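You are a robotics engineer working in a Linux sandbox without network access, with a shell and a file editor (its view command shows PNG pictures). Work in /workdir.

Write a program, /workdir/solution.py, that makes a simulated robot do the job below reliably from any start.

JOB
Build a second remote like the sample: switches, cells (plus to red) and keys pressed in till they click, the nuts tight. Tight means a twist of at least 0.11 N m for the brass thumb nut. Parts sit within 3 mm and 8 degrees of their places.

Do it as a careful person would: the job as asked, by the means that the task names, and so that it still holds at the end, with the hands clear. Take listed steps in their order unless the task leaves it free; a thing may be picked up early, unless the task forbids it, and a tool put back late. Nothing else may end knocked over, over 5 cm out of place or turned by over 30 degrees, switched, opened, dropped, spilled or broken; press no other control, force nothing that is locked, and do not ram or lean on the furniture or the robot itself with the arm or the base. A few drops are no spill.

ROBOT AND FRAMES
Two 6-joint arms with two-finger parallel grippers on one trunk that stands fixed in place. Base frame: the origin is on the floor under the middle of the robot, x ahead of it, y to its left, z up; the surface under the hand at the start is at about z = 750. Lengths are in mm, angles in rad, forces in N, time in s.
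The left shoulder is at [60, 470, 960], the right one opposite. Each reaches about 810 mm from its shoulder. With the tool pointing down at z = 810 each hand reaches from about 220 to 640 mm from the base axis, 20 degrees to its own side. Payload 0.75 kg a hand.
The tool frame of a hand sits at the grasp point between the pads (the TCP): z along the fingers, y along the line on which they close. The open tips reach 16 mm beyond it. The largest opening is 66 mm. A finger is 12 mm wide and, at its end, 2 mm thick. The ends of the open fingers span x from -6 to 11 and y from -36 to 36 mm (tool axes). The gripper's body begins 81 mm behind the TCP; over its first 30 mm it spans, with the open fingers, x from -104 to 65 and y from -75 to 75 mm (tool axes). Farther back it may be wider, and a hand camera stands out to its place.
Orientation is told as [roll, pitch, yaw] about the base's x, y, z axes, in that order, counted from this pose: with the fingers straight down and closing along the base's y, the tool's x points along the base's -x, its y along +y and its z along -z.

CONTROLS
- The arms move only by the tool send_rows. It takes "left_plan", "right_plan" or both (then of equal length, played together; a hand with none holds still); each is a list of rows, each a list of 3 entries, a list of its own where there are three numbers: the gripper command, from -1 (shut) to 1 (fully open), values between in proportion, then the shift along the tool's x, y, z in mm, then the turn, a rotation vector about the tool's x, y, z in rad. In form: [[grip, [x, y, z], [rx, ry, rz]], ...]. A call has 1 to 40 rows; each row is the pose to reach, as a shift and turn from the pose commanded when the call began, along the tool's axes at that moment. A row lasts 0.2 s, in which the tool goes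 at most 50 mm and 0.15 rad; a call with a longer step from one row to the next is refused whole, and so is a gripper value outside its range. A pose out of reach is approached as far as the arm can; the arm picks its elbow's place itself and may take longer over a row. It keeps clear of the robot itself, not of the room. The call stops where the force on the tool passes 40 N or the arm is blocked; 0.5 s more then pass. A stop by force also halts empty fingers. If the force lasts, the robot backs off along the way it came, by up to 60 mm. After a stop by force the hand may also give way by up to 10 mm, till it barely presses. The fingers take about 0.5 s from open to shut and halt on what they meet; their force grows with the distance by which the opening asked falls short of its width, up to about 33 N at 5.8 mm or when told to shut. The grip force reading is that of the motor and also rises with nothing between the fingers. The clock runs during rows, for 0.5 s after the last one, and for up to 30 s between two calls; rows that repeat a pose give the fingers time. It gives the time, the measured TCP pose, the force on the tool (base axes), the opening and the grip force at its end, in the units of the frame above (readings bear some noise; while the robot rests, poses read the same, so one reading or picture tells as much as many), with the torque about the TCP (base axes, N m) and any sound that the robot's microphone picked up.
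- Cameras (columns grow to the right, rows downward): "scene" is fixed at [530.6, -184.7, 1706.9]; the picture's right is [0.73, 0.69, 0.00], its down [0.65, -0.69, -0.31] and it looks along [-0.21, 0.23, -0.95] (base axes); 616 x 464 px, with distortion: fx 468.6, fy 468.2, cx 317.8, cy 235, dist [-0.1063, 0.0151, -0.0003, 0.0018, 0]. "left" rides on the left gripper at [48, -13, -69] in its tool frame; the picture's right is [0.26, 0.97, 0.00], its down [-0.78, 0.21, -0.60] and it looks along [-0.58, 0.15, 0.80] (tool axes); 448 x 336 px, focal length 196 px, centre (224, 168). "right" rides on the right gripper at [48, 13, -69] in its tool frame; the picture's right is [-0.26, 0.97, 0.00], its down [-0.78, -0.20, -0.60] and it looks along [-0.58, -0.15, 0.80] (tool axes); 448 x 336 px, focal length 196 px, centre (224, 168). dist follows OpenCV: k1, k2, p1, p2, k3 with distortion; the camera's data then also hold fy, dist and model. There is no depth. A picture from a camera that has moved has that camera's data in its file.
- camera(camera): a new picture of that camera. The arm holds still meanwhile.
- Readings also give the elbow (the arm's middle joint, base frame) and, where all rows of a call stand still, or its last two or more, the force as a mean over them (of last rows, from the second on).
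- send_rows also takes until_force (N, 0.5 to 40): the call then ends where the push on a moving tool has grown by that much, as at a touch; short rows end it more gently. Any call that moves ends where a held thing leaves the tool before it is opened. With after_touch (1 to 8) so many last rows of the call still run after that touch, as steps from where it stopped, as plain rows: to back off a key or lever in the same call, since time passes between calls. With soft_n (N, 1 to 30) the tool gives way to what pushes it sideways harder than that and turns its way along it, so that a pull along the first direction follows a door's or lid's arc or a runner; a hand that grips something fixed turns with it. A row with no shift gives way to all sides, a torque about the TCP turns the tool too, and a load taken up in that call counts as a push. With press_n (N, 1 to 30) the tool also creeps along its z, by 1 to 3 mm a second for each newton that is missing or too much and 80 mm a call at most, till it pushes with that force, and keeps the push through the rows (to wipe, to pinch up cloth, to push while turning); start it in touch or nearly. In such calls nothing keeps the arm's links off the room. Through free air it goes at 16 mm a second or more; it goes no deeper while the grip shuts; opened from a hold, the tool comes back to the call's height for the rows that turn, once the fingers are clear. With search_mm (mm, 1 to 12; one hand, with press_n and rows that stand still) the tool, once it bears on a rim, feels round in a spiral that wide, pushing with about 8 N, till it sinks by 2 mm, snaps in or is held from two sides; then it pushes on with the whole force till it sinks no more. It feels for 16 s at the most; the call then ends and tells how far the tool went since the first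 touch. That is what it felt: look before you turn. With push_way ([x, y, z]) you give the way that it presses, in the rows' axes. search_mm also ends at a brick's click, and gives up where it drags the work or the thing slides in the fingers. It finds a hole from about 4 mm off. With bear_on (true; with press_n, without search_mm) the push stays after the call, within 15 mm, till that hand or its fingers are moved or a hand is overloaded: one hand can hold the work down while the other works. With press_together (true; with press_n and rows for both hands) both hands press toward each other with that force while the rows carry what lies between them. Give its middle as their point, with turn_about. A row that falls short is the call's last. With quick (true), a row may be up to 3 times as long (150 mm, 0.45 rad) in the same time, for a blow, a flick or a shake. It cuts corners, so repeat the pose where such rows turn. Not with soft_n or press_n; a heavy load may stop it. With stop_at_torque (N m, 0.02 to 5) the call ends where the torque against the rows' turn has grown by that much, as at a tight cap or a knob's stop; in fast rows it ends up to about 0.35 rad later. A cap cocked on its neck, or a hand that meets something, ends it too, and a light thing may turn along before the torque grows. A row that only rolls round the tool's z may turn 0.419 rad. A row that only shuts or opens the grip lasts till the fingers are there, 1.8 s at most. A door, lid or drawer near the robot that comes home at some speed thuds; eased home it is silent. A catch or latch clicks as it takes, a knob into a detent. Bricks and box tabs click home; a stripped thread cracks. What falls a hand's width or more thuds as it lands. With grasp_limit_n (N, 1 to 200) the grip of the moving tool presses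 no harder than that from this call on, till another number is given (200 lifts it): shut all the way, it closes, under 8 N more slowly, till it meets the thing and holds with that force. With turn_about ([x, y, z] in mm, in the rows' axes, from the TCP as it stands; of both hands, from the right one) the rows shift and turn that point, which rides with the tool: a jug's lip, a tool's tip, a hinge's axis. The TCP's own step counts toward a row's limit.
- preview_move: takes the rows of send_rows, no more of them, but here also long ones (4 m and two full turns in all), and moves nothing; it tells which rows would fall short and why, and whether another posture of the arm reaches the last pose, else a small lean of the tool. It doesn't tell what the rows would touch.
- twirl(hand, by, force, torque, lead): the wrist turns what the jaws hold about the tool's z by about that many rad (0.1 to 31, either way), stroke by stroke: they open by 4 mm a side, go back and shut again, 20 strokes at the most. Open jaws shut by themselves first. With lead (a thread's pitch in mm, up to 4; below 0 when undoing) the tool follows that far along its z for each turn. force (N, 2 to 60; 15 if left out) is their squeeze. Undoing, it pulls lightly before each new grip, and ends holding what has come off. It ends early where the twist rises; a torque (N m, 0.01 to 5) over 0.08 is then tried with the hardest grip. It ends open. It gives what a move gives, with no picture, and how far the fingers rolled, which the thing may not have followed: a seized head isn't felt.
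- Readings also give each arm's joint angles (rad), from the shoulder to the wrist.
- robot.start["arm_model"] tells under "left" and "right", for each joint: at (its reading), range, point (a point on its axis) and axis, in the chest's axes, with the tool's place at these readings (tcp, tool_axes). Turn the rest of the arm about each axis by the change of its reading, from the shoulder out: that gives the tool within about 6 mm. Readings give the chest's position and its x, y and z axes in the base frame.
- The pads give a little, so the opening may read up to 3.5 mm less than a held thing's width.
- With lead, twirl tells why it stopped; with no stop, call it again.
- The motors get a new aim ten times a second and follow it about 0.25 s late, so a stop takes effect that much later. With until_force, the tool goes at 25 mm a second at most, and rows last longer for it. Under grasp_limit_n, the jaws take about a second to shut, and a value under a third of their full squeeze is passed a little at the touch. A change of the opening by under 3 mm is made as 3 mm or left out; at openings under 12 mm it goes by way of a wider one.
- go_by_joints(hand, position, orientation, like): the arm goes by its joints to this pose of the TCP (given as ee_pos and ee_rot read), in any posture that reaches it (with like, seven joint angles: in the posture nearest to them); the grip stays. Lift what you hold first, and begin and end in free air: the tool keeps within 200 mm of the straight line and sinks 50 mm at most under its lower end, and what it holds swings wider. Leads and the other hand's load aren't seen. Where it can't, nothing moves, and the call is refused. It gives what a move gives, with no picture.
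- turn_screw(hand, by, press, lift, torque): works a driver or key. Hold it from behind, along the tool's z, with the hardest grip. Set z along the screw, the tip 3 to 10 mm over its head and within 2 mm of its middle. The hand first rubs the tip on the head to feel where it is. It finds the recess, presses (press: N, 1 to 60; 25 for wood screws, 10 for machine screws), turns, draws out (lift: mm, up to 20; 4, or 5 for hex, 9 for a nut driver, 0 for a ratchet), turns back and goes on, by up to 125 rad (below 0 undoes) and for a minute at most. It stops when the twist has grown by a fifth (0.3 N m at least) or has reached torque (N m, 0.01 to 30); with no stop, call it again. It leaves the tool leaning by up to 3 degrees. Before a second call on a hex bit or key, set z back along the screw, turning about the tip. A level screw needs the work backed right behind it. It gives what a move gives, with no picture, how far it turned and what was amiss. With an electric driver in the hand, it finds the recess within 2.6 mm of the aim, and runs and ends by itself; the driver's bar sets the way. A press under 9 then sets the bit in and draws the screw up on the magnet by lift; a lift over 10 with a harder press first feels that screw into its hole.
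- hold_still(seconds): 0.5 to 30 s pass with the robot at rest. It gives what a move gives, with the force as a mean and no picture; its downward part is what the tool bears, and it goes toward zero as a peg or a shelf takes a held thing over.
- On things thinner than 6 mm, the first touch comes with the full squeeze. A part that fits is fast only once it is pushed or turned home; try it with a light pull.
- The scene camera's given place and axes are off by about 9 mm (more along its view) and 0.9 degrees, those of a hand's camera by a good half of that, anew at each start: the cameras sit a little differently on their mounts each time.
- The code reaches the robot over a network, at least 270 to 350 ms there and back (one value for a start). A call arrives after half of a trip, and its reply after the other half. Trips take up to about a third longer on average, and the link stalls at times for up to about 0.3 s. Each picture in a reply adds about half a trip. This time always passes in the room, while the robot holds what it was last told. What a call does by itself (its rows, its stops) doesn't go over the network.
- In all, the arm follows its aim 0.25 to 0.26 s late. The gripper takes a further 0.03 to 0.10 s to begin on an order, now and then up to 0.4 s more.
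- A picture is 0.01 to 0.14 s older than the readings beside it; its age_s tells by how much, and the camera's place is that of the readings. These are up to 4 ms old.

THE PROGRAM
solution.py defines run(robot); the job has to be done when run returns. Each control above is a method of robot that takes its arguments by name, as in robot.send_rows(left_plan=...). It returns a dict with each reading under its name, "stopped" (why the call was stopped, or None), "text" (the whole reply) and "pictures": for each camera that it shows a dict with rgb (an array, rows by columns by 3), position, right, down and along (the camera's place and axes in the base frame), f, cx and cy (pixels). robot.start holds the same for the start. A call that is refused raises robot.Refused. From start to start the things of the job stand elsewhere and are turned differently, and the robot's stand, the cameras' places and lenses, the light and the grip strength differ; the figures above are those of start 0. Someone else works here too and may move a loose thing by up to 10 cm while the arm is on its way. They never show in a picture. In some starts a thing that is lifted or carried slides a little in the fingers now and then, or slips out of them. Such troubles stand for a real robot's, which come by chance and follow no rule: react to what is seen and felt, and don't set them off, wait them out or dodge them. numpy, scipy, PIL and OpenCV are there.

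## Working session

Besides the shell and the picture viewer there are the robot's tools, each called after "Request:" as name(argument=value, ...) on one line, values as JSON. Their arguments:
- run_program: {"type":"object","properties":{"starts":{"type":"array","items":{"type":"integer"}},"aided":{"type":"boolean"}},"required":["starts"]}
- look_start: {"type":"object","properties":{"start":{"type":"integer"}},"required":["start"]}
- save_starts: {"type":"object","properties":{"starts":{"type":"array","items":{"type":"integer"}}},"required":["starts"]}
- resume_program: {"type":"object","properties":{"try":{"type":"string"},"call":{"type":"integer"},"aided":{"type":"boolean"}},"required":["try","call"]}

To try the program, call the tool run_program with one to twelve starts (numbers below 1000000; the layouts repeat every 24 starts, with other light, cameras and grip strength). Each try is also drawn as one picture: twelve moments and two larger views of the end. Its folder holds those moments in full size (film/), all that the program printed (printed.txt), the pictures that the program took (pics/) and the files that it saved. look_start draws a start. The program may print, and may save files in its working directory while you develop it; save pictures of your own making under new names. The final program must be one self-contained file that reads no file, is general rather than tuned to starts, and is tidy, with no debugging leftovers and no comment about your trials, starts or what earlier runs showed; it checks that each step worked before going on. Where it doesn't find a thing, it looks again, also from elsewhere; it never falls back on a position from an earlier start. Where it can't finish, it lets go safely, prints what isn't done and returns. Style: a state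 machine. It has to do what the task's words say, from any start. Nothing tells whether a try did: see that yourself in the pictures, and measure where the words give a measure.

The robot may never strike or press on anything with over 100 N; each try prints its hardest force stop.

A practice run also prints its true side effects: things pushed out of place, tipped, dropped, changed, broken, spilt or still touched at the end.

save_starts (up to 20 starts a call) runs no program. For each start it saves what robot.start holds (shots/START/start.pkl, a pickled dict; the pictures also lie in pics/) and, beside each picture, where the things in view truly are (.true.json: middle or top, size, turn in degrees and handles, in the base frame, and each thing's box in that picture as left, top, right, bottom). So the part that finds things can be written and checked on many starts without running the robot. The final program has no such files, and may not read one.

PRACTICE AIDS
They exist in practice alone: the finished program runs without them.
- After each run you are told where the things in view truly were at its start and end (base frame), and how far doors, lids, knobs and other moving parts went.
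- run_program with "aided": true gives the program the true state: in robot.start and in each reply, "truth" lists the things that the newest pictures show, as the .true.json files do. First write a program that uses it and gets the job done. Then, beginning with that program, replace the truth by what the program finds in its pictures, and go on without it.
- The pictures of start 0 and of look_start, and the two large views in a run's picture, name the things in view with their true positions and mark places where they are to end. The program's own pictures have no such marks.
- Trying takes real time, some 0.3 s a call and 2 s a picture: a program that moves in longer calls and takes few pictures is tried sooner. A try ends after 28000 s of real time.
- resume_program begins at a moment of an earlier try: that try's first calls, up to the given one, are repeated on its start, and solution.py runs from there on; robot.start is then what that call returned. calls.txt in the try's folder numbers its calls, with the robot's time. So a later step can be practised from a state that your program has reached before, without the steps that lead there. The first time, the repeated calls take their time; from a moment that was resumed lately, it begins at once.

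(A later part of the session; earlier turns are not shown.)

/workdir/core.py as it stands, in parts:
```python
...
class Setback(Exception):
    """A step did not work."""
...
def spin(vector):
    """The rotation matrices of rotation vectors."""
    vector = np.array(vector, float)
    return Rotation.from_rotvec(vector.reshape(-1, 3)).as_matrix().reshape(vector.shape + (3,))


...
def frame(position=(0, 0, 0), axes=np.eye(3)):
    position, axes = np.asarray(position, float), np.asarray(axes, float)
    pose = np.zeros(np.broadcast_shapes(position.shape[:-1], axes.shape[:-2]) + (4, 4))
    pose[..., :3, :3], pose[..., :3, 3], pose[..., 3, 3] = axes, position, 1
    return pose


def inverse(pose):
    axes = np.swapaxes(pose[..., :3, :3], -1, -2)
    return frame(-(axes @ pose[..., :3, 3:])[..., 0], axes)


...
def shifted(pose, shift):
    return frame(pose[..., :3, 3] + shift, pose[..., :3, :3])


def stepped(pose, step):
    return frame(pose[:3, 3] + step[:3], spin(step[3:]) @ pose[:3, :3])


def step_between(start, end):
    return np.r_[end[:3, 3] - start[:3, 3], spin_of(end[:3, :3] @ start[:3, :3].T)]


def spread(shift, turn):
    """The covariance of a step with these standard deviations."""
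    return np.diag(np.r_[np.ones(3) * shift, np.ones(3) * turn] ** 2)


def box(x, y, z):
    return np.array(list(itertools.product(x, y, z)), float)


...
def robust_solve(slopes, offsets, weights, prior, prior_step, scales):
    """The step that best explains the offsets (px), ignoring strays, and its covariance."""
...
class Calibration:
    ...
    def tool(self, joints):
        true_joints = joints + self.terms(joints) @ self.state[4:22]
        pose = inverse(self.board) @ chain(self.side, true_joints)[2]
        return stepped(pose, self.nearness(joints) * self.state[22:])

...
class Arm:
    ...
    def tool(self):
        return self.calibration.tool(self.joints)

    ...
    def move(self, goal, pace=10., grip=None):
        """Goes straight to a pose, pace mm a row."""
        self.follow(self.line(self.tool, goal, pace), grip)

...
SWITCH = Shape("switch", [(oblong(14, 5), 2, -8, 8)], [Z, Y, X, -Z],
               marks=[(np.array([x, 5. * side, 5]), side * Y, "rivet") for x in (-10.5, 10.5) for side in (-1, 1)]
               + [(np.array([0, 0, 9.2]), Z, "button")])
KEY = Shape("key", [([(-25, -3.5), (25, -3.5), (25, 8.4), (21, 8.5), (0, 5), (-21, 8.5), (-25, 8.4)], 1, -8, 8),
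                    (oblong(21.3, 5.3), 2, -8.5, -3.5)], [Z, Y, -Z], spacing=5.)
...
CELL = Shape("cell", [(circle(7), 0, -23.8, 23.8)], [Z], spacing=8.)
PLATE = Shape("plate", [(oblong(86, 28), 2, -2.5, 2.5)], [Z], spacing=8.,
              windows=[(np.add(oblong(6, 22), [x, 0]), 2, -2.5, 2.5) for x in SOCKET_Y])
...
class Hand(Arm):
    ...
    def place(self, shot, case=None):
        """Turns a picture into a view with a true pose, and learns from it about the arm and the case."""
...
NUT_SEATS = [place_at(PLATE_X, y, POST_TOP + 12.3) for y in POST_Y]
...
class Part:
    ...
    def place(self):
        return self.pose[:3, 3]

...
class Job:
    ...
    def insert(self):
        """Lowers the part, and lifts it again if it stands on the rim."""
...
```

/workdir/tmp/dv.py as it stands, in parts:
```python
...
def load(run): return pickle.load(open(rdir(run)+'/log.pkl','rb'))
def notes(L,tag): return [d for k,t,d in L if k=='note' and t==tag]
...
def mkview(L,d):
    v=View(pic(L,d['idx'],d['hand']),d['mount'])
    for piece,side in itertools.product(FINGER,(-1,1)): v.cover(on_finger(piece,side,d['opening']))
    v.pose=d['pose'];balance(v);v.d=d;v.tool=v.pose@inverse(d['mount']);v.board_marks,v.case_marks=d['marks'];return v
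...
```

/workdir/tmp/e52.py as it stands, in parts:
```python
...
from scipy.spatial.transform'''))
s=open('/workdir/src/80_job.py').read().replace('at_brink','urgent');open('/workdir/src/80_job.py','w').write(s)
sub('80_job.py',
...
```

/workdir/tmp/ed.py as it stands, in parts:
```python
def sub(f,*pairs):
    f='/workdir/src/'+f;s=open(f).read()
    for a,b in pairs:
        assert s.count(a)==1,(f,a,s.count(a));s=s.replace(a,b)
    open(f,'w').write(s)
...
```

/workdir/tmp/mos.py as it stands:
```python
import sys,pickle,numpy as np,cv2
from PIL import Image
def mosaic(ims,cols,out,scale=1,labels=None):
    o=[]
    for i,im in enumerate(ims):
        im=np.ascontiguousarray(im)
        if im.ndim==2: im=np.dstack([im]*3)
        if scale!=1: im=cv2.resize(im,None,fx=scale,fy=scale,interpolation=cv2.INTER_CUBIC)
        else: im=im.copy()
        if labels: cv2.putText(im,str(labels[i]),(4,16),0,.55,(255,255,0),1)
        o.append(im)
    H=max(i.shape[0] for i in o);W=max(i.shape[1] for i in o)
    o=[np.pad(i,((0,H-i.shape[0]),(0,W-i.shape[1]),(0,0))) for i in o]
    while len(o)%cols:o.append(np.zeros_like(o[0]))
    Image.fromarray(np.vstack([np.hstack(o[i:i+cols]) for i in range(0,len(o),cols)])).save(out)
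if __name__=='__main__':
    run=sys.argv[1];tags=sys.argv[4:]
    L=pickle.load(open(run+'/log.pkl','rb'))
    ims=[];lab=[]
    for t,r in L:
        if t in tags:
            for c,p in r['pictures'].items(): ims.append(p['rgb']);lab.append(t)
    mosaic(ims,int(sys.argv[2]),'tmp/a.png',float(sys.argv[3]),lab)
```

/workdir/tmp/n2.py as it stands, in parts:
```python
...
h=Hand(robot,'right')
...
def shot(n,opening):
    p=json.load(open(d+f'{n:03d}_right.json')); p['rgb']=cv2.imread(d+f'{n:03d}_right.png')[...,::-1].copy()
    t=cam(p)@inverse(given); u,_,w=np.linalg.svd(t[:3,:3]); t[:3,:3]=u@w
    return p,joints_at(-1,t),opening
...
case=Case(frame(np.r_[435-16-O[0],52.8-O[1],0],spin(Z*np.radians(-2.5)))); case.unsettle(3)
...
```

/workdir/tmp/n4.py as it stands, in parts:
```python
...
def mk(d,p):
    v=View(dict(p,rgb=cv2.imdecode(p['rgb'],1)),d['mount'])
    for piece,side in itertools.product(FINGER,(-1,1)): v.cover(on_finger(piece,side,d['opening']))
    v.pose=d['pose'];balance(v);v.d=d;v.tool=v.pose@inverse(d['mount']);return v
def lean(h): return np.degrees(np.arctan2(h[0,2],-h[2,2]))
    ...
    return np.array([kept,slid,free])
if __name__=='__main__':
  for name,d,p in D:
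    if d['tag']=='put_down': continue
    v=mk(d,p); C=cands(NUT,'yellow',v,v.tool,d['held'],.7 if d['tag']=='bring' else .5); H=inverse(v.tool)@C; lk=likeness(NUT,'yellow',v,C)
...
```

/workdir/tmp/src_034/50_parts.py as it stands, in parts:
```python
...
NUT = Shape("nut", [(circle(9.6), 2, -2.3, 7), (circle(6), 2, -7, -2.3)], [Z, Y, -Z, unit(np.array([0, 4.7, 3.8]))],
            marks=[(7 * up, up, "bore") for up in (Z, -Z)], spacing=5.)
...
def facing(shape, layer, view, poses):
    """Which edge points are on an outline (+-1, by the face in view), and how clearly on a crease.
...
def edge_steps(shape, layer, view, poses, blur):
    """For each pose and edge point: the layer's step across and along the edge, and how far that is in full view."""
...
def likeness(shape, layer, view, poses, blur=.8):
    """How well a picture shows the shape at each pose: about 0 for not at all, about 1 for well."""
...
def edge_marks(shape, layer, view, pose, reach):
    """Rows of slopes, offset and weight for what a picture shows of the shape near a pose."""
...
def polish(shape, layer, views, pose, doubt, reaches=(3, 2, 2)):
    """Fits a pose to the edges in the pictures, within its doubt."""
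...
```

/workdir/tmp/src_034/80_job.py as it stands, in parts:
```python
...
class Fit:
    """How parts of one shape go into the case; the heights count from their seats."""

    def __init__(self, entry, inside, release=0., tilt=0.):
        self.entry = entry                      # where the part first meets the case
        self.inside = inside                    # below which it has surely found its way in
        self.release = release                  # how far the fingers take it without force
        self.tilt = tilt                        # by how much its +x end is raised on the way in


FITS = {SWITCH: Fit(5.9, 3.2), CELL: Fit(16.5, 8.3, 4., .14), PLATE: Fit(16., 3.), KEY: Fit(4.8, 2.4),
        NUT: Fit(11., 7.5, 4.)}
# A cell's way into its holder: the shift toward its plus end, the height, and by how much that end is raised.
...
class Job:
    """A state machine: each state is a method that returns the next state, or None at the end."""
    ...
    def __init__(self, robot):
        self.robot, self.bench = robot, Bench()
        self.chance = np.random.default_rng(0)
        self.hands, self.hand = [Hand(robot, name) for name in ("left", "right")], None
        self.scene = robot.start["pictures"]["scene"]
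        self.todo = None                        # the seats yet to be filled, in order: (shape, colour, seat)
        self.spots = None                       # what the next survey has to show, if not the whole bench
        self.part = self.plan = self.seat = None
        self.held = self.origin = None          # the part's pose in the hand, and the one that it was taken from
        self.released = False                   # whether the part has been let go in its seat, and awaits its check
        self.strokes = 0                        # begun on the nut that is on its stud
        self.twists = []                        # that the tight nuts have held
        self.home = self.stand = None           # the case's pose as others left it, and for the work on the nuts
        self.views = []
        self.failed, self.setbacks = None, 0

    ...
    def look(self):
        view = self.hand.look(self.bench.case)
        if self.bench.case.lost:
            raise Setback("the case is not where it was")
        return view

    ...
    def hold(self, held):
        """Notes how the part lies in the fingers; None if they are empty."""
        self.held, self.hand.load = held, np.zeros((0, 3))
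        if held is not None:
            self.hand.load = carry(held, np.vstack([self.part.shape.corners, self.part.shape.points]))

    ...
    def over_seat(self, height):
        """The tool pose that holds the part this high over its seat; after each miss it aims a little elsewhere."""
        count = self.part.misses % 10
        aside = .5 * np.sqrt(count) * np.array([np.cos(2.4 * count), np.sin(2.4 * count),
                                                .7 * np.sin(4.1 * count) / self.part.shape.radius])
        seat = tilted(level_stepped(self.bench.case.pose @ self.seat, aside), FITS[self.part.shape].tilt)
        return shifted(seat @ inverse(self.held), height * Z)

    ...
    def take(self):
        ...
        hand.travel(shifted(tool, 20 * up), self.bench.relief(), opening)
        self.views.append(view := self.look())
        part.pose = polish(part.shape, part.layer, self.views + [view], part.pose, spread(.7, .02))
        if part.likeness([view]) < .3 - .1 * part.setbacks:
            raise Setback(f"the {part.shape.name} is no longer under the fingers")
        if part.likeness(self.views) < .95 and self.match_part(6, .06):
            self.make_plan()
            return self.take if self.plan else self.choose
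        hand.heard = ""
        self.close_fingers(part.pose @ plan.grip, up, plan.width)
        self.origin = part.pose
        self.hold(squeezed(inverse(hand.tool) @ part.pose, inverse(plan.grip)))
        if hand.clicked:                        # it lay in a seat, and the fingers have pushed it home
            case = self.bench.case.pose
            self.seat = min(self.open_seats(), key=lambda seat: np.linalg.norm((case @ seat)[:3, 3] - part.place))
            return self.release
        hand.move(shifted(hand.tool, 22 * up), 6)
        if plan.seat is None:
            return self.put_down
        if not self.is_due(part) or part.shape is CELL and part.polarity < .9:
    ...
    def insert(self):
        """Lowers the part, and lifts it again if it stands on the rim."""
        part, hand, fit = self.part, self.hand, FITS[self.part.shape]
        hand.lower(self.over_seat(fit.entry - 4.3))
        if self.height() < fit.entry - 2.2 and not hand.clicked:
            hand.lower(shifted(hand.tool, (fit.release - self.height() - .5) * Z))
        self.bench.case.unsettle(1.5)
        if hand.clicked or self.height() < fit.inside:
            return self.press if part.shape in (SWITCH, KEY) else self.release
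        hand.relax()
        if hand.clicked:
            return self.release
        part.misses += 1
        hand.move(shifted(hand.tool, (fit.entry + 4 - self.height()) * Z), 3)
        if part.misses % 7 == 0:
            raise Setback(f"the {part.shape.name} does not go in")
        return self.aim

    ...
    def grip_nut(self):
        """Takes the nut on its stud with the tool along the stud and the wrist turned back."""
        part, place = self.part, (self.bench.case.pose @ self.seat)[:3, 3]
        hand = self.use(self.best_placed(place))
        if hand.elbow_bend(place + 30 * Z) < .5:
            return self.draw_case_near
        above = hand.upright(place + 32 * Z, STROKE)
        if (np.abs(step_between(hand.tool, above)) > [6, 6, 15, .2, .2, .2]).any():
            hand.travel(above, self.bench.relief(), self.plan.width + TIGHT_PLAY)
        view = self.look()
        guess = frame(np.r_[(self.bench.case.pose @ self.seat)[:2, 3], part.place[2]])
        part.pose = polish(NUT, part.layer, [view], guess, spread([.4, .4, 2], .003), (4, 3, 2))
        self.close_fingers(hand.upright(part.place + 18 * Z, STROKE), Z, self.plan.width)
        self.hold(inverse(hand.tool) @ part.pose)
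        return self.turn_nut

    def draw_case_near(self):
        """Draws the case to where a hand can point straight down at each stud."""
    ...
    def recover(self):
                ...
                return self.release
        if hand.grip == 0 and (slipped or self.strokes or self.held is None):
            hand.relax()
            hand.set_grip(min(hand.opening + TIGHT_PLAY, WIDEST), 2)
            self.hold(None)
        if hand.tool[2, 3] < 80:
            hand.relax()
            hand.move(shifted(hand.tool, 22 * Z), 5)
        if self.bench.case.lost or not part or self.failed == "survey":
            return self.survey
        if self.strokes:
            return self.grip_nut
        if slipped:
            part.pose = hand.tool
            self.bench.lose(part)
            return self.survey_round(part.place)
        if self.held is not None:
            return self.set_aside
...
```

View /workdir/tmp/a.png

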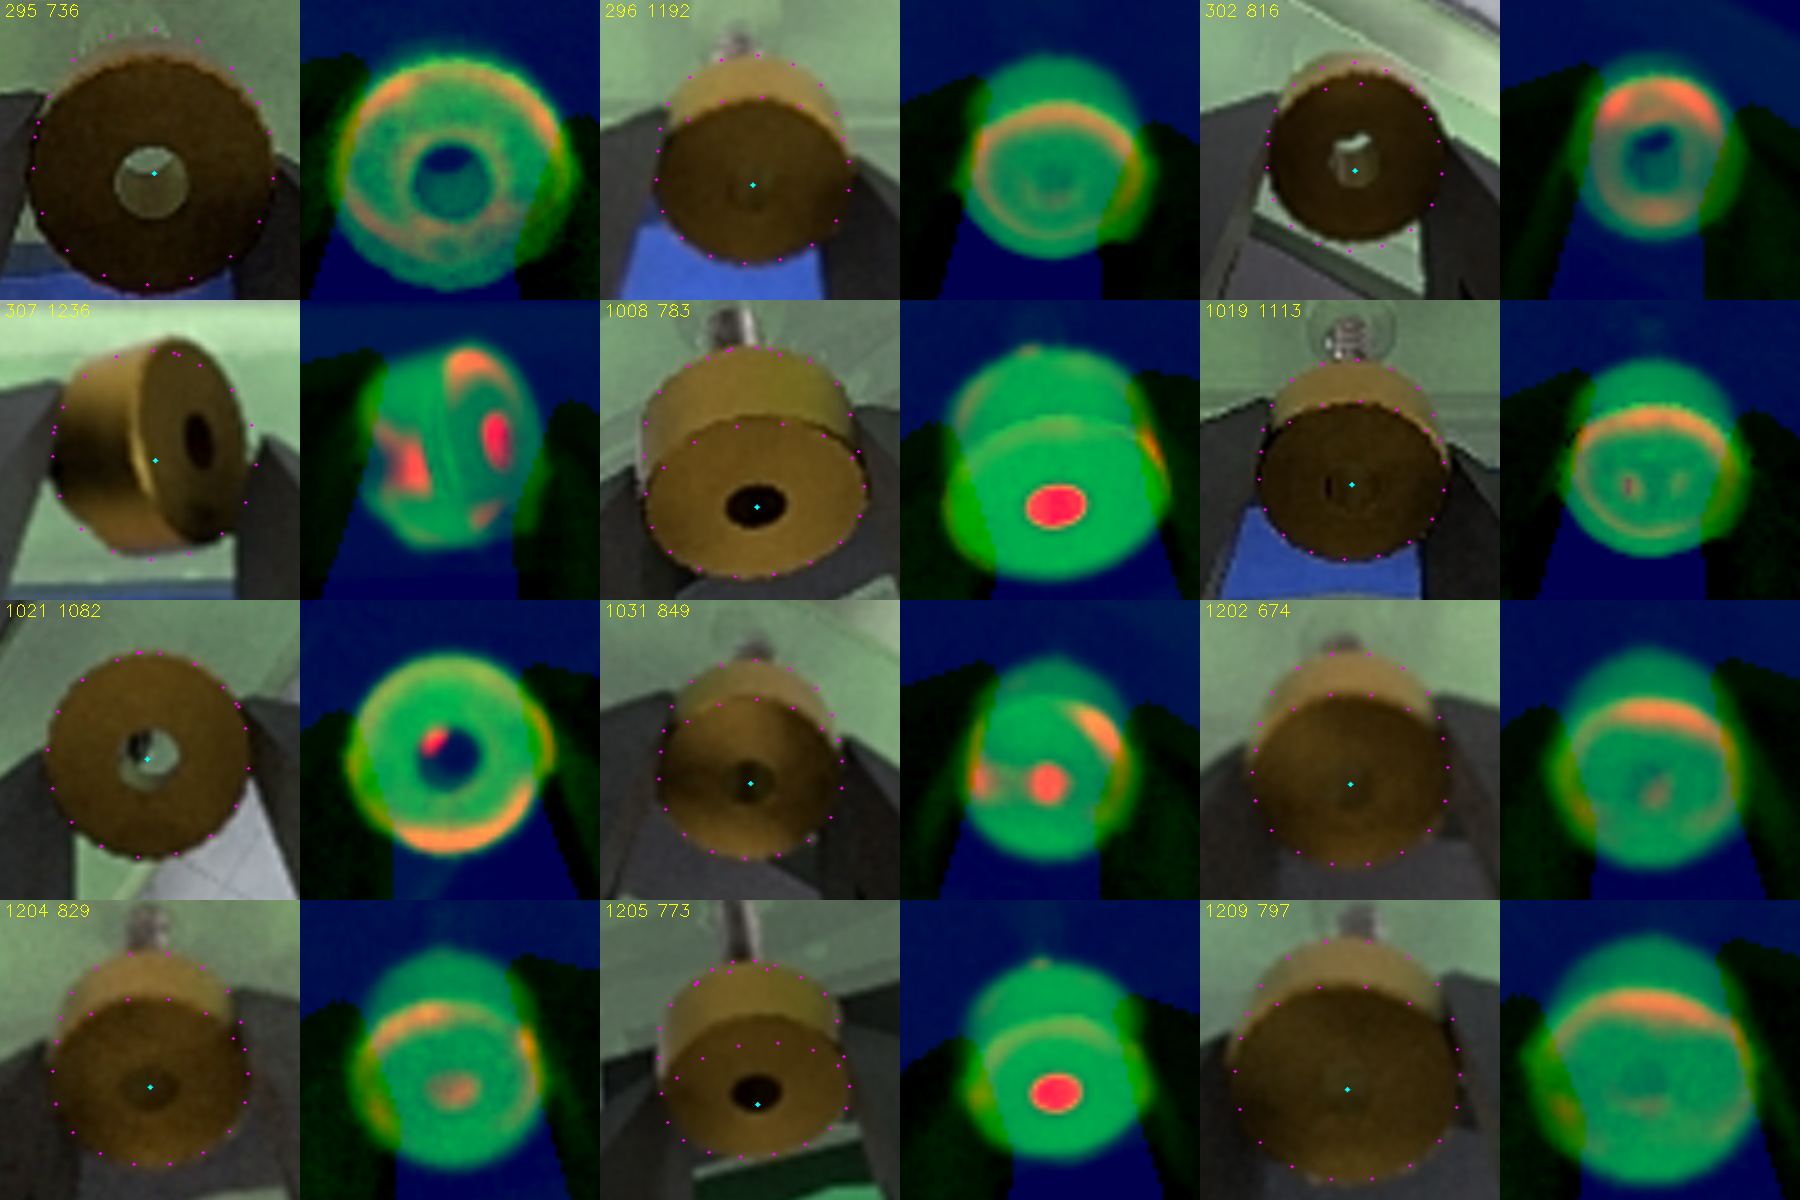

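```bash
cd /workdir/tmp; sed -n 1,50p ../src/50_parts.py; cat > n6.py <<'E'
from n4 import *
def polish2(shape, layers, views, pose, doubt, reaches=(3, 2, 2)):
    first = pose
    for reach in reaches:
        rows = np.vstack([edge_marks(shape, layer, view, pose, reach) for view in views for layer in layers])
        step, _ = robust_solve(rows[:, :6], rows[:, 6], .5 * rows[:, 7], doubt, step_between(pose, first), np.geomspace(reach, max(.6, reach / 4), 4))
        pose = stepped(pose, step)
    return pose
def crease_lk(shape,view,poses,blur=.8):
    across, along, length = edge_steps(shape, "shade", view, poses, blur)
    _, crease = facing(shape, "dark", view, poses)
    step = np.maximum(np.abs(across) - .7*along, 0)
    return (length*crease*step/(step+.12)).sum(1)/(.35*shape.girth)
def lk2(shape,view,poses,blur=.8): return likeness(shape,'yellow',view,poses,blur)+.4*crease_lk(shape,view,poses,blur)
def cands2(shape,view,tool,held,doubt,turn=.45):
    to_board = np.kron(np.eye(2), tool[:3, :3]); layers=('yellow','dark')
    kept = polish(shape, 'yellow', [view], tool @ held, doubt ** 2 * to_board @ spread([1, .45, .7], [.014, .017, .017]) @ to_board.T)
    steps = np.insert(box(np.arange(-9, 9.1, 1.5), np.arange(-4, 8.1, 2), np.arange(-turn, turn+.01, .09)), [1, 2, 3], 0, 1)
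    poses = tool @ frame(held[:3, 3] + steps[:, :3], spin(steps[:, 3:]) @ held[:3, :3])
    scores = lk2(shape, view, poses, 1.6) - np.abs(steps) @ [.01, 0, .015, 0, .2, 0]
    slid = polish2(shape, layers, [view], poses[scores.argmax()], to_board @ spread([1.5, .3, 1.5], [.01, .06, .02]) @ to_board.T, (4, 3, 2))
    return np.array([kept,slid])
if __name__=='__main__':
  for name,d,p in D:
    if d['tag']=='put_down': continue
    v=mk(d,p); C=cands2(NUT,v,v.tool,d['held'],.7 if d['tag']=='bring' else .5); H=inverse(v.tool)@C; lk=lk2(NUT,v,C); ck=crease_lk(NUT,v,C)
    g=lk[1]-lk[0]
    print(name[1:3],name[9:],d['n'],d['tag'][0],' | '.join(f"{lean(h):.0f} {h[0,3]:.1f} {h[2,3]:.1f} {l:.2f} {c:.2f}" for h,l,c in zip(H,lk,ck)),'*'*int(max(g,0)/.05))
E
python3 n6.py > n6.txt; python3 - <<'E'
import numpy as np
rows=[l.split() for l in open('n6.txt')]
dl=np.array([float(r[10])-float(r[4]) for r in rows]); print(np.percentile(np.abs(dl),[50,75,90]))
for l,d in zip(open('n6.txt'),dl):
    if abs(d)>4 or '**' in l: print(l.strip())
E
```

```text
# ---------------------------------------------------------------------------- the parts' shapes

SIGHTS = unit(box(*[np.arange(-7, 8)] * 3) + 1e-6)


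class Shape:
    """A part made of prisms, in its own frame: x runs along it and z is up once it is fitted.

    It keeps points on its edges, each with the edge's direction and the normals of the two faces
    that meet there. Windows are prisms cut out of the first one, marks are (place, normal, layer)
    and rests are the axes that may point up.
    """

    def __init__(self, name, prisms, rests, windows=(), marks=(), spacing=4.):
        self.name, self.marks = name, marks
        self.pieces, edges = [], []
        for index, (profile, axis, low, high) in enumerate([*prisms, *windows]):
            normal, sides = np.eye(3)[axis], np.delete(np.eye(3), axis, 0)
            ring, solid = np.array(profile, float) @ sides, index < len(prisms)
            runs = np.roll(ring, -1, 0) - ring
            faces = unit(np.cross(runs, np.cross(*sides))) * (1 if solid else -1)
            self.pieces += [np.vstack([ring + low * normal, ring + high * normal])] * solid
            for corner, run, face, last_face in zip(ring, runs, faces, np.roll(faces, 1, 0)):
                lines = [(low, run, -normal), (high, run, normal)] + [(low, (high - low) * normal, last_face)] * solid
                for level, span, other in lines:
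                    count = max(1, round(np.linalg.norm(span) / spacing))
                    edges += [np.r_[corner + level * normal + span * (k + .5) / count, unit(np.cross(face, other)),
                                    face, other, index * solid] for k in range(count)]
        edges = np.array(edges, np.float32)
        self.points, self.tangents, self.front, self.back = np.split(edges[:, :12], 4, 1)
        self.sharp = (self.front * self.back).sum(1) < .5
        self.ends = np.float32(np.outer(self.points[:, 0] * (np.abs(self.tangents[:, 0]) < .7), [-1, 1]) > 0)
        self.corners = np.vstack(self.pieces)
        self.core = box(np.linspace(-.8, .8, 6), (-.5, .5), (-.3, .2)) * self.corners.max(0)
        self.radius = np.linalg.norm(self.corners, axis=1).max()
        self.girth = 4 * self.radius / spacing  # about how many points lie on the outline
        self.rests = np.array([Rotation.align_vectors([Z], [up])[0].as_matrix() for up in rests])
        # For each line of sight and edge point: no other piece lies before it (clear), nor behind it (bare).
        self.clear, self.bare = np.ones((2, len(SIGHTS), len(edges)), bool)
        for index, corners in enumerate(self.pieces if len(prisms) > 1 else []):
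            planes = np.unique(ConvexHull(corners).equations.round(6), axis=0)
            heights = self.points @ planes[:, :3].T + planes[:, 3] - .2
            slants = (SIGHTS @ planes[:, :3].T)[:, None] + 1e-9
            enter = np.where(slants < 0, -heights / slants, -np.inf).max(-1)
            leave = np.where(slants > 0, -heights / slants, np.inf).min(-1)
            missed = (enter > leave) | (edges[:, 12] == index)
            self.bare &= missed
            self.clear &= missed | (leave < 1.5)
[ 4.   9.  23.2]
28 295 736 b 10 5.5 16.9 0.53 0.05 | -1 5.6 16.5 0.57 0.04
28 295 738 a 10 5.3 16.8 0.54 0.06 | 5 5.5 16.6 0.58 0.19
28 295 1016 b 0 4.4 17.4 0.60 0.32 | -26 2.9 17.6 0.65 0.43 *
28 296 916 b 15 4.1 17.8 0.50 0.17 | 5 3.6 19.3 0.54 0.21
28 296 918 a 15 4.2 17.8 0.50 0.17 | -0 4.6 17.5 0.51 0.16
28 298 1201 b 15 4.0 17.4 0.47 0.03 | 6 4.2 17.4 0.63 0.53 ***
28 298 1203 a 15 4.0 17.4 0.48 0.03 | 6 4.1 17.5 0.66 0.53 ***
28 302 814 b 10 2.7 18.9 0.44 0.15 | 0 4.2 19.3 0.52 0.26 *
28 302 816 a 10 2.8 19.0 0.42 0.17 | 0 4.3 19.2 0.55 0.36 **
28 303 1030 b 10 4.4 18.3 0.57 0.01 | 5 4.6 18.1 0.60 0.07
28 303 1032 a 10 4.4 18.3 0.59 0.01 | -5 4.7 18.5 0.87 0.14 *****
28 307 957 a -0 4.2 18.3 0.72 0.58 | -5 4.3 18.1 0.74 0.75
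28 307 966 a -0 4.1 18.2 0.69 0.59 | -5 4.4 18.0 0.74 0.79
28 307 972 a -0 4.1 18.2 0.69 0.59 | -5 4.3 17.9 0.71 0.73
28 307 1234 b 20 2.6 19.2 0.39 0.00 | -6 4.1 19.6 0.54 0.30 ***
28 307 1236 a 20 2.7 19.2 0.34 0.00 | -6 3.9 19.5 0.47 0.25 **
28 307 1246 a 20 2.7 19.3 0.34 0.00 | -6 4.0 19.6 0.50 0.27 ***
28 307 1254 a 20 2.8 19.3 0.38 0.00 | -6 4.1 19.5 0.51 0.24 **
28 307 1262 a 20 2.8 19.3 0.34 0.00 | -6 4.1 19.5 0.52 0.33 ***
28 307 1270 a 20 2.8 19.3 0.36 0.00 | -6 4.2 19.5 0.49 0.27 **
28 307 1275 a 20 2.8 19.3 0.37 0.00 | -6 4.2 19.6 0.53 0.32 ***
28 307 1281 a 20 2.9 19.3 0.34 0.00 | -6 4.1 19.6 0.50 0.31 ***
28 308 959 b 0 4.6 17.1 0.81 0.71 | -5 3.3 20.4 0.93 0.84 **
28 308 961 a 0 4.6 17.1 0.81 0.72 | -5 2.8 20.5 0.77 0.58
28 310 1138 b 0 5.1 17.1 0.78 0.67 | -5 6.3 15.1 0.89 0.92 **
29 1008 783 a -20 6.7 17.0 1.01 0.31 | -14 4.9 20.3 1.14 0.77 **
29 1008 1076 b -0 6.1 17.5 0.80 0.60 | -5 5.4 18.9 0.78 0.39
29 1008 1078 a -0 6.1 17.5 0.80 0.60 | -10 5.5 18.7 0.66 0.11
29 1008 1087 a -0 6.0 17.5 0.79 0.60 | -10 5.4 18.6 0.64 0.10
29 1009 837 b -5 4.8 17.6 0.97 0.92 | -10 5.1 17.1 0.75 0.17
29 1009 839 a -5 4.7 17.5 1.07 0.93 | -10 6.0 15.6 0.91 0.37
29 1021 1066 b 20 4.2 17.3 0.49 0.00 | -7 6.7 17.9 1.11 0.56 ************
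29 1021 1068 a 15 6.3 17.8 0.72 0.00 | -9 6.1 19.6 1.22 0.94 **********
29 1021 1075 a 15 6.2 17.8 0.40 0.00 | -5 5.7 18.1 0.55 0.18 ***
29 1021 1082 a 21 4.7 18.0 0.65 0.00 | 46 4.7 16.0 0.78 0.04 **
29 1026 885 b 15 3.5 17.4 0.53 0.00 | 5 3.1 19.2 0.58 0.13 *
29 1026 887 a 15 3.6 17.4 0.53 0.00 | 5 3.2 19.1 0.58 0.15 *
29 1027 1297 b 5 4.7 18.1 0.58 0.33 | 0 3.2 19.2 0.89 0.76 ******
29 1027 1299 a 5 4.6 18.1 0.61 0.36 | -0 2.8 19.5 0.73 0.38 **
29 1031 847 b -0 4.7 17.7 0.62 0.41 | 0 3.5 17.4 0.90 0.67 *****
30 1204 1051 b -15 6.2 18.7 0.39 0.12 | -15 4.7 18.0 1.23 0.83 ****************
30 1205 765 b -15 6.3 17.9 0.65 0.14 | -15 7.8 18.2 1.22 0.89 ***********
30 1205 767 a -25 7.7 17.7 0.90 0.05 | -14 7.2 19.6 1.18 0.84 *****
30 1205 773 a -25 7.8 17.7 0.93 0.10 | -15 7.2 19.7 1.19 0.83 *****
30 1205 781 a -25 7.8 17.7 0.90 0.00 | -18 7.3 19.6 1.09 0.57 ***
30 1205 789 a -25 7.8 17.8 0.90 0.02 | -18 7.3 19.6 1.06 0.49 ***
30 1205 798 a -25 7.8 17.7 0.90 0.00 | -15 7.7 18.3 1.19 0.84 *****
30 1205 806 a -25 7.9 17.8 0.94 0.06 | -19 7.2 19.8 1.18 0.77 ****
30 1205 1033 b -0 5.4 18.6 0.87 0.81 | -5 6.7 16.8 0.95 0.95 *
30 1205 1035 a -0 5.4 18.7 0.92 0.80 | -5 6.7 16.8 1.01 0.95 *
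30 1206 885 b 0 5.4 17.7 0.93 0.80 | -5 5.0 18.9 0.95 0.85
30 1206 1133 b 5 3.6 16.8 0.82 0.41 | 0 3.4 16.7 0.83 0.13
30 1212 820 b 15 4.0 17.3 0.53 0.00 | 5 3.4 18.9 0.57 0.07
30 1212 822 a 15 4.1 17.3 0.53 0.00 | 5 3.5 19.0 0.58 0.09
30 1219 741 b 0 4.5 16.8 0.82 0.70 | -5 4.6 16.4 0.71 0.43
30 1219 743 a 0 4.4 16.8 0.82 0.70 | -5 4.7 16.2 0.64 0.22
```

```bash
cd /workdir/tmp; cat > n7.py <<'E'
from dv import *
A=[]
for pre in ('027','028','029','030'):
  for run in sorted(glob.glob(f'/workdir/runs/{pre}*')):
    name=run.split('/')[-1]
    try: L=load(name)
    except Exception as e: continue
    for d in notes(L,'look'):
        if d['tag']!='grip_nut' or d['part'][0]!='nut': continue
        v=mkview(L,d); guess=frame(d['part'][2][:3,3])
        seat=min([d['case']@s for s in NUT_SEATS],key=lambda s:np.linalg.norm(s[:3,3]-guess[:3,3])); guess[:2,3]=seat[:2,3]
        lk=likeness(NUT,'yellow',v,shifted(seat,np.outer(np.arange(12),Z)),1.6)
        A.append((lk.max(),lk.argmax(),guess[2,3]-seat[2,3],name,d['n']))
A.sort(); print(len(A)); [print(np.round(a[:3],2),a[3:]) for a in A[:8]]
E
python3 n7.py; cat >> n2.py <<'E'
for n in (908,917,926,936,946,954,961):
    h.load=np.zeros((0,3)); v=h.place(shot(n,24),case); print(n,likeness(NUT,'yellow',v,shifted(case.pose@NUT_SEATS[1],np.outer(np.arange(12),Z)),1.6).max())
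E
python3 n2.py | tail -7; cat ../exp/cfg_c.py
```

```text
324
[ 0.45  2.   -0.5 ] ('028_start302', 1277)
[0.77 1.   0.03] ('028_start308', 1153)
[0.8  4.   3.05] ('028_start302', 1137)
[0.81 5.   3.23] ('028_start302', 1119)
[0.82 3.   0.45] ('028_start302', 1217)
[0.83 3.   1.16] ('028_start302', 1165)
[0.85 5.   1.28] ('028_start308', 1032)
[0.9  4.   2.13] ('028_start302', 1151)
908 0.027938270586812905
917 0.019163661778579102
926 0.04907485788684794
936 0.021749097591623273
946 0.025479233475132965
954 0.006415112334118046
961 0.030104440082030642
RESUME = None
def STOP(job, state, n): return job.setbacks > 5 or n > 160
_choose = Job.choose
def choose(s):
    if not hasattr(s, 'stage'):
        s.stage = 0
        doubtful = [p for p in s.bench.parts if p.doubt and p.shape is SWITCH]
        print('doubtful', [(p.place.round(), round(p.doubt, 2)) for p in doubtful])
        s.bench.clutter += [p.corners for p in s.bench.parts if p.shape is SWITCH and not p.doubt]
        s.bench.parts = [p for p in s.bench.parts if p.shape is not SWITCH or p.doubt]
        s.todo = s.todo[7:8] * bool(doubtful) + s.todo[8:11]
    if s.stage == 0 and s.todo and s.todo[0][0] is PLATE:
        s.stage = 1
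        stands, d = s.bench.stands(); want = s.bench.case.pose[:3, 3] + [-20, -36, 0]
        goal = stands[np.linalg.norm(stands[:, :3, 3] - want, axis=1).argmin()]
        print('drag from', s.bench.case.pose[:2, 3], 'to', goal[:2, 3]); s.drag_case(goal)
        print('now', s.bench.case.pose[:2, 3], s.bench.case.pose[1, 0])
    return _choose(s)
Job.choose = choose
```

```bash
cd /workdir/tmp; cat ed.py; python3 - <<'E'
from ed import sub
sub('80_job.py',
('''    def __init__(self, entry, inside, release=0., tilt=0.):
''','''    def __init__(self, entry, inside, release=0., tilt=0., patience=7):
'''),
('''        self.tilt = tilt                        # by how much its +x end is raised on the way in
''','''        self.tilt = tilt                        # by how much its +x end is raised on the way in
        self.patience = patience                # after how many misses it is taken anew
'''),
('NUT: Fit(11., 7.5, 4.)}','NUT: Fit(11., 6.5, 4., patience=2)}'),
('''        self.origin = part.pose
''','''        self.origin, part.misses = part.pose, 0
'''),
('''        if part.misses % 7 == 0:
''','''        if part.misses >= fit.patience + 2 * part.setbacks:
'''),
('''        view = self.look()
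        guess = frame(np.r_[(self.bench.case.pose @ self.seat)[:2, 3], part.place[2]])
''','''        view = self.look()
        seat = self.bench.case.pose @ self.seat
        if likeness(NUT, part.layer, view, shifted(seat, np.outer(np.arange(12), Z)), 1.6).max() < .2:
            self.strokes = 0
            raise Setback("the nut is not on its stud")
        guess = frame(np.r_[seat[:2, 3], part.place[2]])
'''))
E
cd ..; diff -r tmp/src_034 src
```

```text
def sub(f,*pairs):
    f='/workdir/src/'+f;s=open(f).read()
    for a,b in pairs:
        assert s.count(a)==1,(f,a,s.count(a));s=s.replace(a,b)
    open(f,'w').write(s)
def between(f,a,b,new):
    f='/workdir/src/'+f;s=open(f).read();assert s.count(a)==1,(a,s.count(a));i=s.index(a);j=s.index(b,i) if b else len(s)
    open(f,'w').write(s[:i]+new+s[j:])
diff -r tmp/src_034/80_job.py src/80_job.py
8c8
<     def __init__(self, entry, inside, release=0., tilt=0.):
---
>     def __init__(self, entry, inside, release=0., tilt=0., patience=7):
12a13
>         self.patience = patience                # after how many misses it is taken anew
16c17
<         NUT: Fit(11., 7.5, 4.)}
---
>         NUT: Fit(11., 6.5, 4., patience=2)}
384c385
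<         self.origin = part.pose
---
>         self.origin, part.misses = part.pose, 0
471c472
<         if part.misses % 7 == 0:
---
>         if part.misses >= fit.patience + 2 * part.setbacks:
588c589,593
<         guess = frame(np.r_[(self.bench.case.pose @ self.seat)[:2, 3], part.place[2]])
---
>         seat = self.bench.case.pose @ self.seat
>         if likeness(NUT, part.layer, view, shifted(seat, np.outer(np.arange(12), Z)), 1.6).max() < .2:
>             self.strokes = 0
>             raise Setback("the nut is not on its stud")
>         guess = frame(np.r_[seat[:2, 3], part.place[2]])
```

```bash
cd /workdir/tmp; python3 - <<'E'
from ed import sub
sub('80_job.py',
('''        self.origin, part.misses = part.pose, 0
''','''        self.origin = part.pose
'''),
('''        hand.heard = ""
''','''        hand.heard, part.misses = "", 0
'''),
('''        if likeness(NUT, part.layer, view, shifted(seat, np.outer(np.arange(12), Z)), 1.6).max() < .2:
            self.strokes = 0
            raise Setback("the nut is not on its stud")
''','''        self.bare_stud = likeness(NUT, part.layer, view, shifted(seat, np.outer(np.arange(12), Z)), 1.6).max() < .2
'''),
('''        self.hold(inverse(hand.tool) @ part.pose)
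        return self.turn_nut
''','''        self.hold(inverse(hand.tool) @ part.pose)
        self.bare_stud = False
        return self.turn_nut
'''),
('''        self.twists = []                        # that''','''        self.bare_stud = False                  # whether the last look missed that nut there
        self.twists = []                        # that'''),
('''        if self.bench.case.lost or not part or self.failed == "survey":
''','''        if self.bare_stud:                      # neither seen nor felt: the nut has come off
            self.strokes, self.bare_stud = 0, False
        if self.bench.case.lost or not part or self.failed == "survey":
'''))
E
cd ..; diff -r tmp/src_034 src; cat > exp/cfg_n.py <<'E'
RESUME = None
def STOP(job, state, n): return job.setbacks > 9 or n > 200
_choose = Job.choose
def choose(s):
    if not hasattr(s, 'stage'):
        s.stage = 0
        s.bench.clutter += [p.corners for p in s.bench.parts if p.shape in (SWITCH, KEY, CELL) and not p.doubt]
        s.bench.parts = [p for p in s.bench.parts if p.shape not in (SWITCH, KEY, CELL)]
        s.todo = [t for t in s.todo if t[0] in (PLATE, NUT)]
    if s.stage == 1 and len(s.todo) == 1: return None
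    return _choose(s)
Job.choose = choose
_insert = Job.insert
def insert(s):
    if s.part.shape is NUT and s.stage == 0:
        s.stage = 1
        a = np.random.default_rng().uniform(0, 6.28); off = 8 * np.array([np.cos(a), np.sin(a), 0])
        s.hand.move(shifted(s.over_seat(13), off), 3); print('dropping toward', off)
        return s.release
    return _insert(s)
Job.insert = insert
E
python3 build.py exp/drive.py exp/cfg_n.py; python3 -c "import solution"
```

```text
diff -r tmp/src_034/80_job.py src/80_job.py
8c8
<     def __init__(self, entry, inside, release=0., tilt=0.):
---
>     def __init__(self, entry, inside, release=0., tilt=0., patience=7):
12a13
>         self.patience = patience                # after how many misses it is taken anew
16c17
<         NUT: Fit(11., 7.5, 4.)}
---
>         NUT: Fit(11., 6.5, 4., patience=2)}
45a47
>         self.bare_stud = False                  # whether the last look missed that nut there
382c384
<         hand.heard = ""
---
>         hand.heard, part.misses = "", 0
471c473
<         if part.misses % 7 == 0:
---
>         if part.misses >= fit.patience + 2 * part.setbacks:
588c590,592
<         guess = frame(np.r_[(self.bench.case.pose @ self.seat)[:2, 3], part.place[2]])
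---
>         seat = self.bench.case.pose @ self.seat
>         self.bare_stud = likeness(NUT, part.layer, view, shifted(seat, np.outer(np.arange(12), Z)), 1.6).max() < .2
>         guess = frame(np.r_[seat[:2, 3], part.place[2]])
591a596
>         self.bare_stud = False
638a644,645
>         if self.bare_stud:                      # neither seen nor felt: the nut has come off
>             self.strokes, self.bare_stud = 0, False
```

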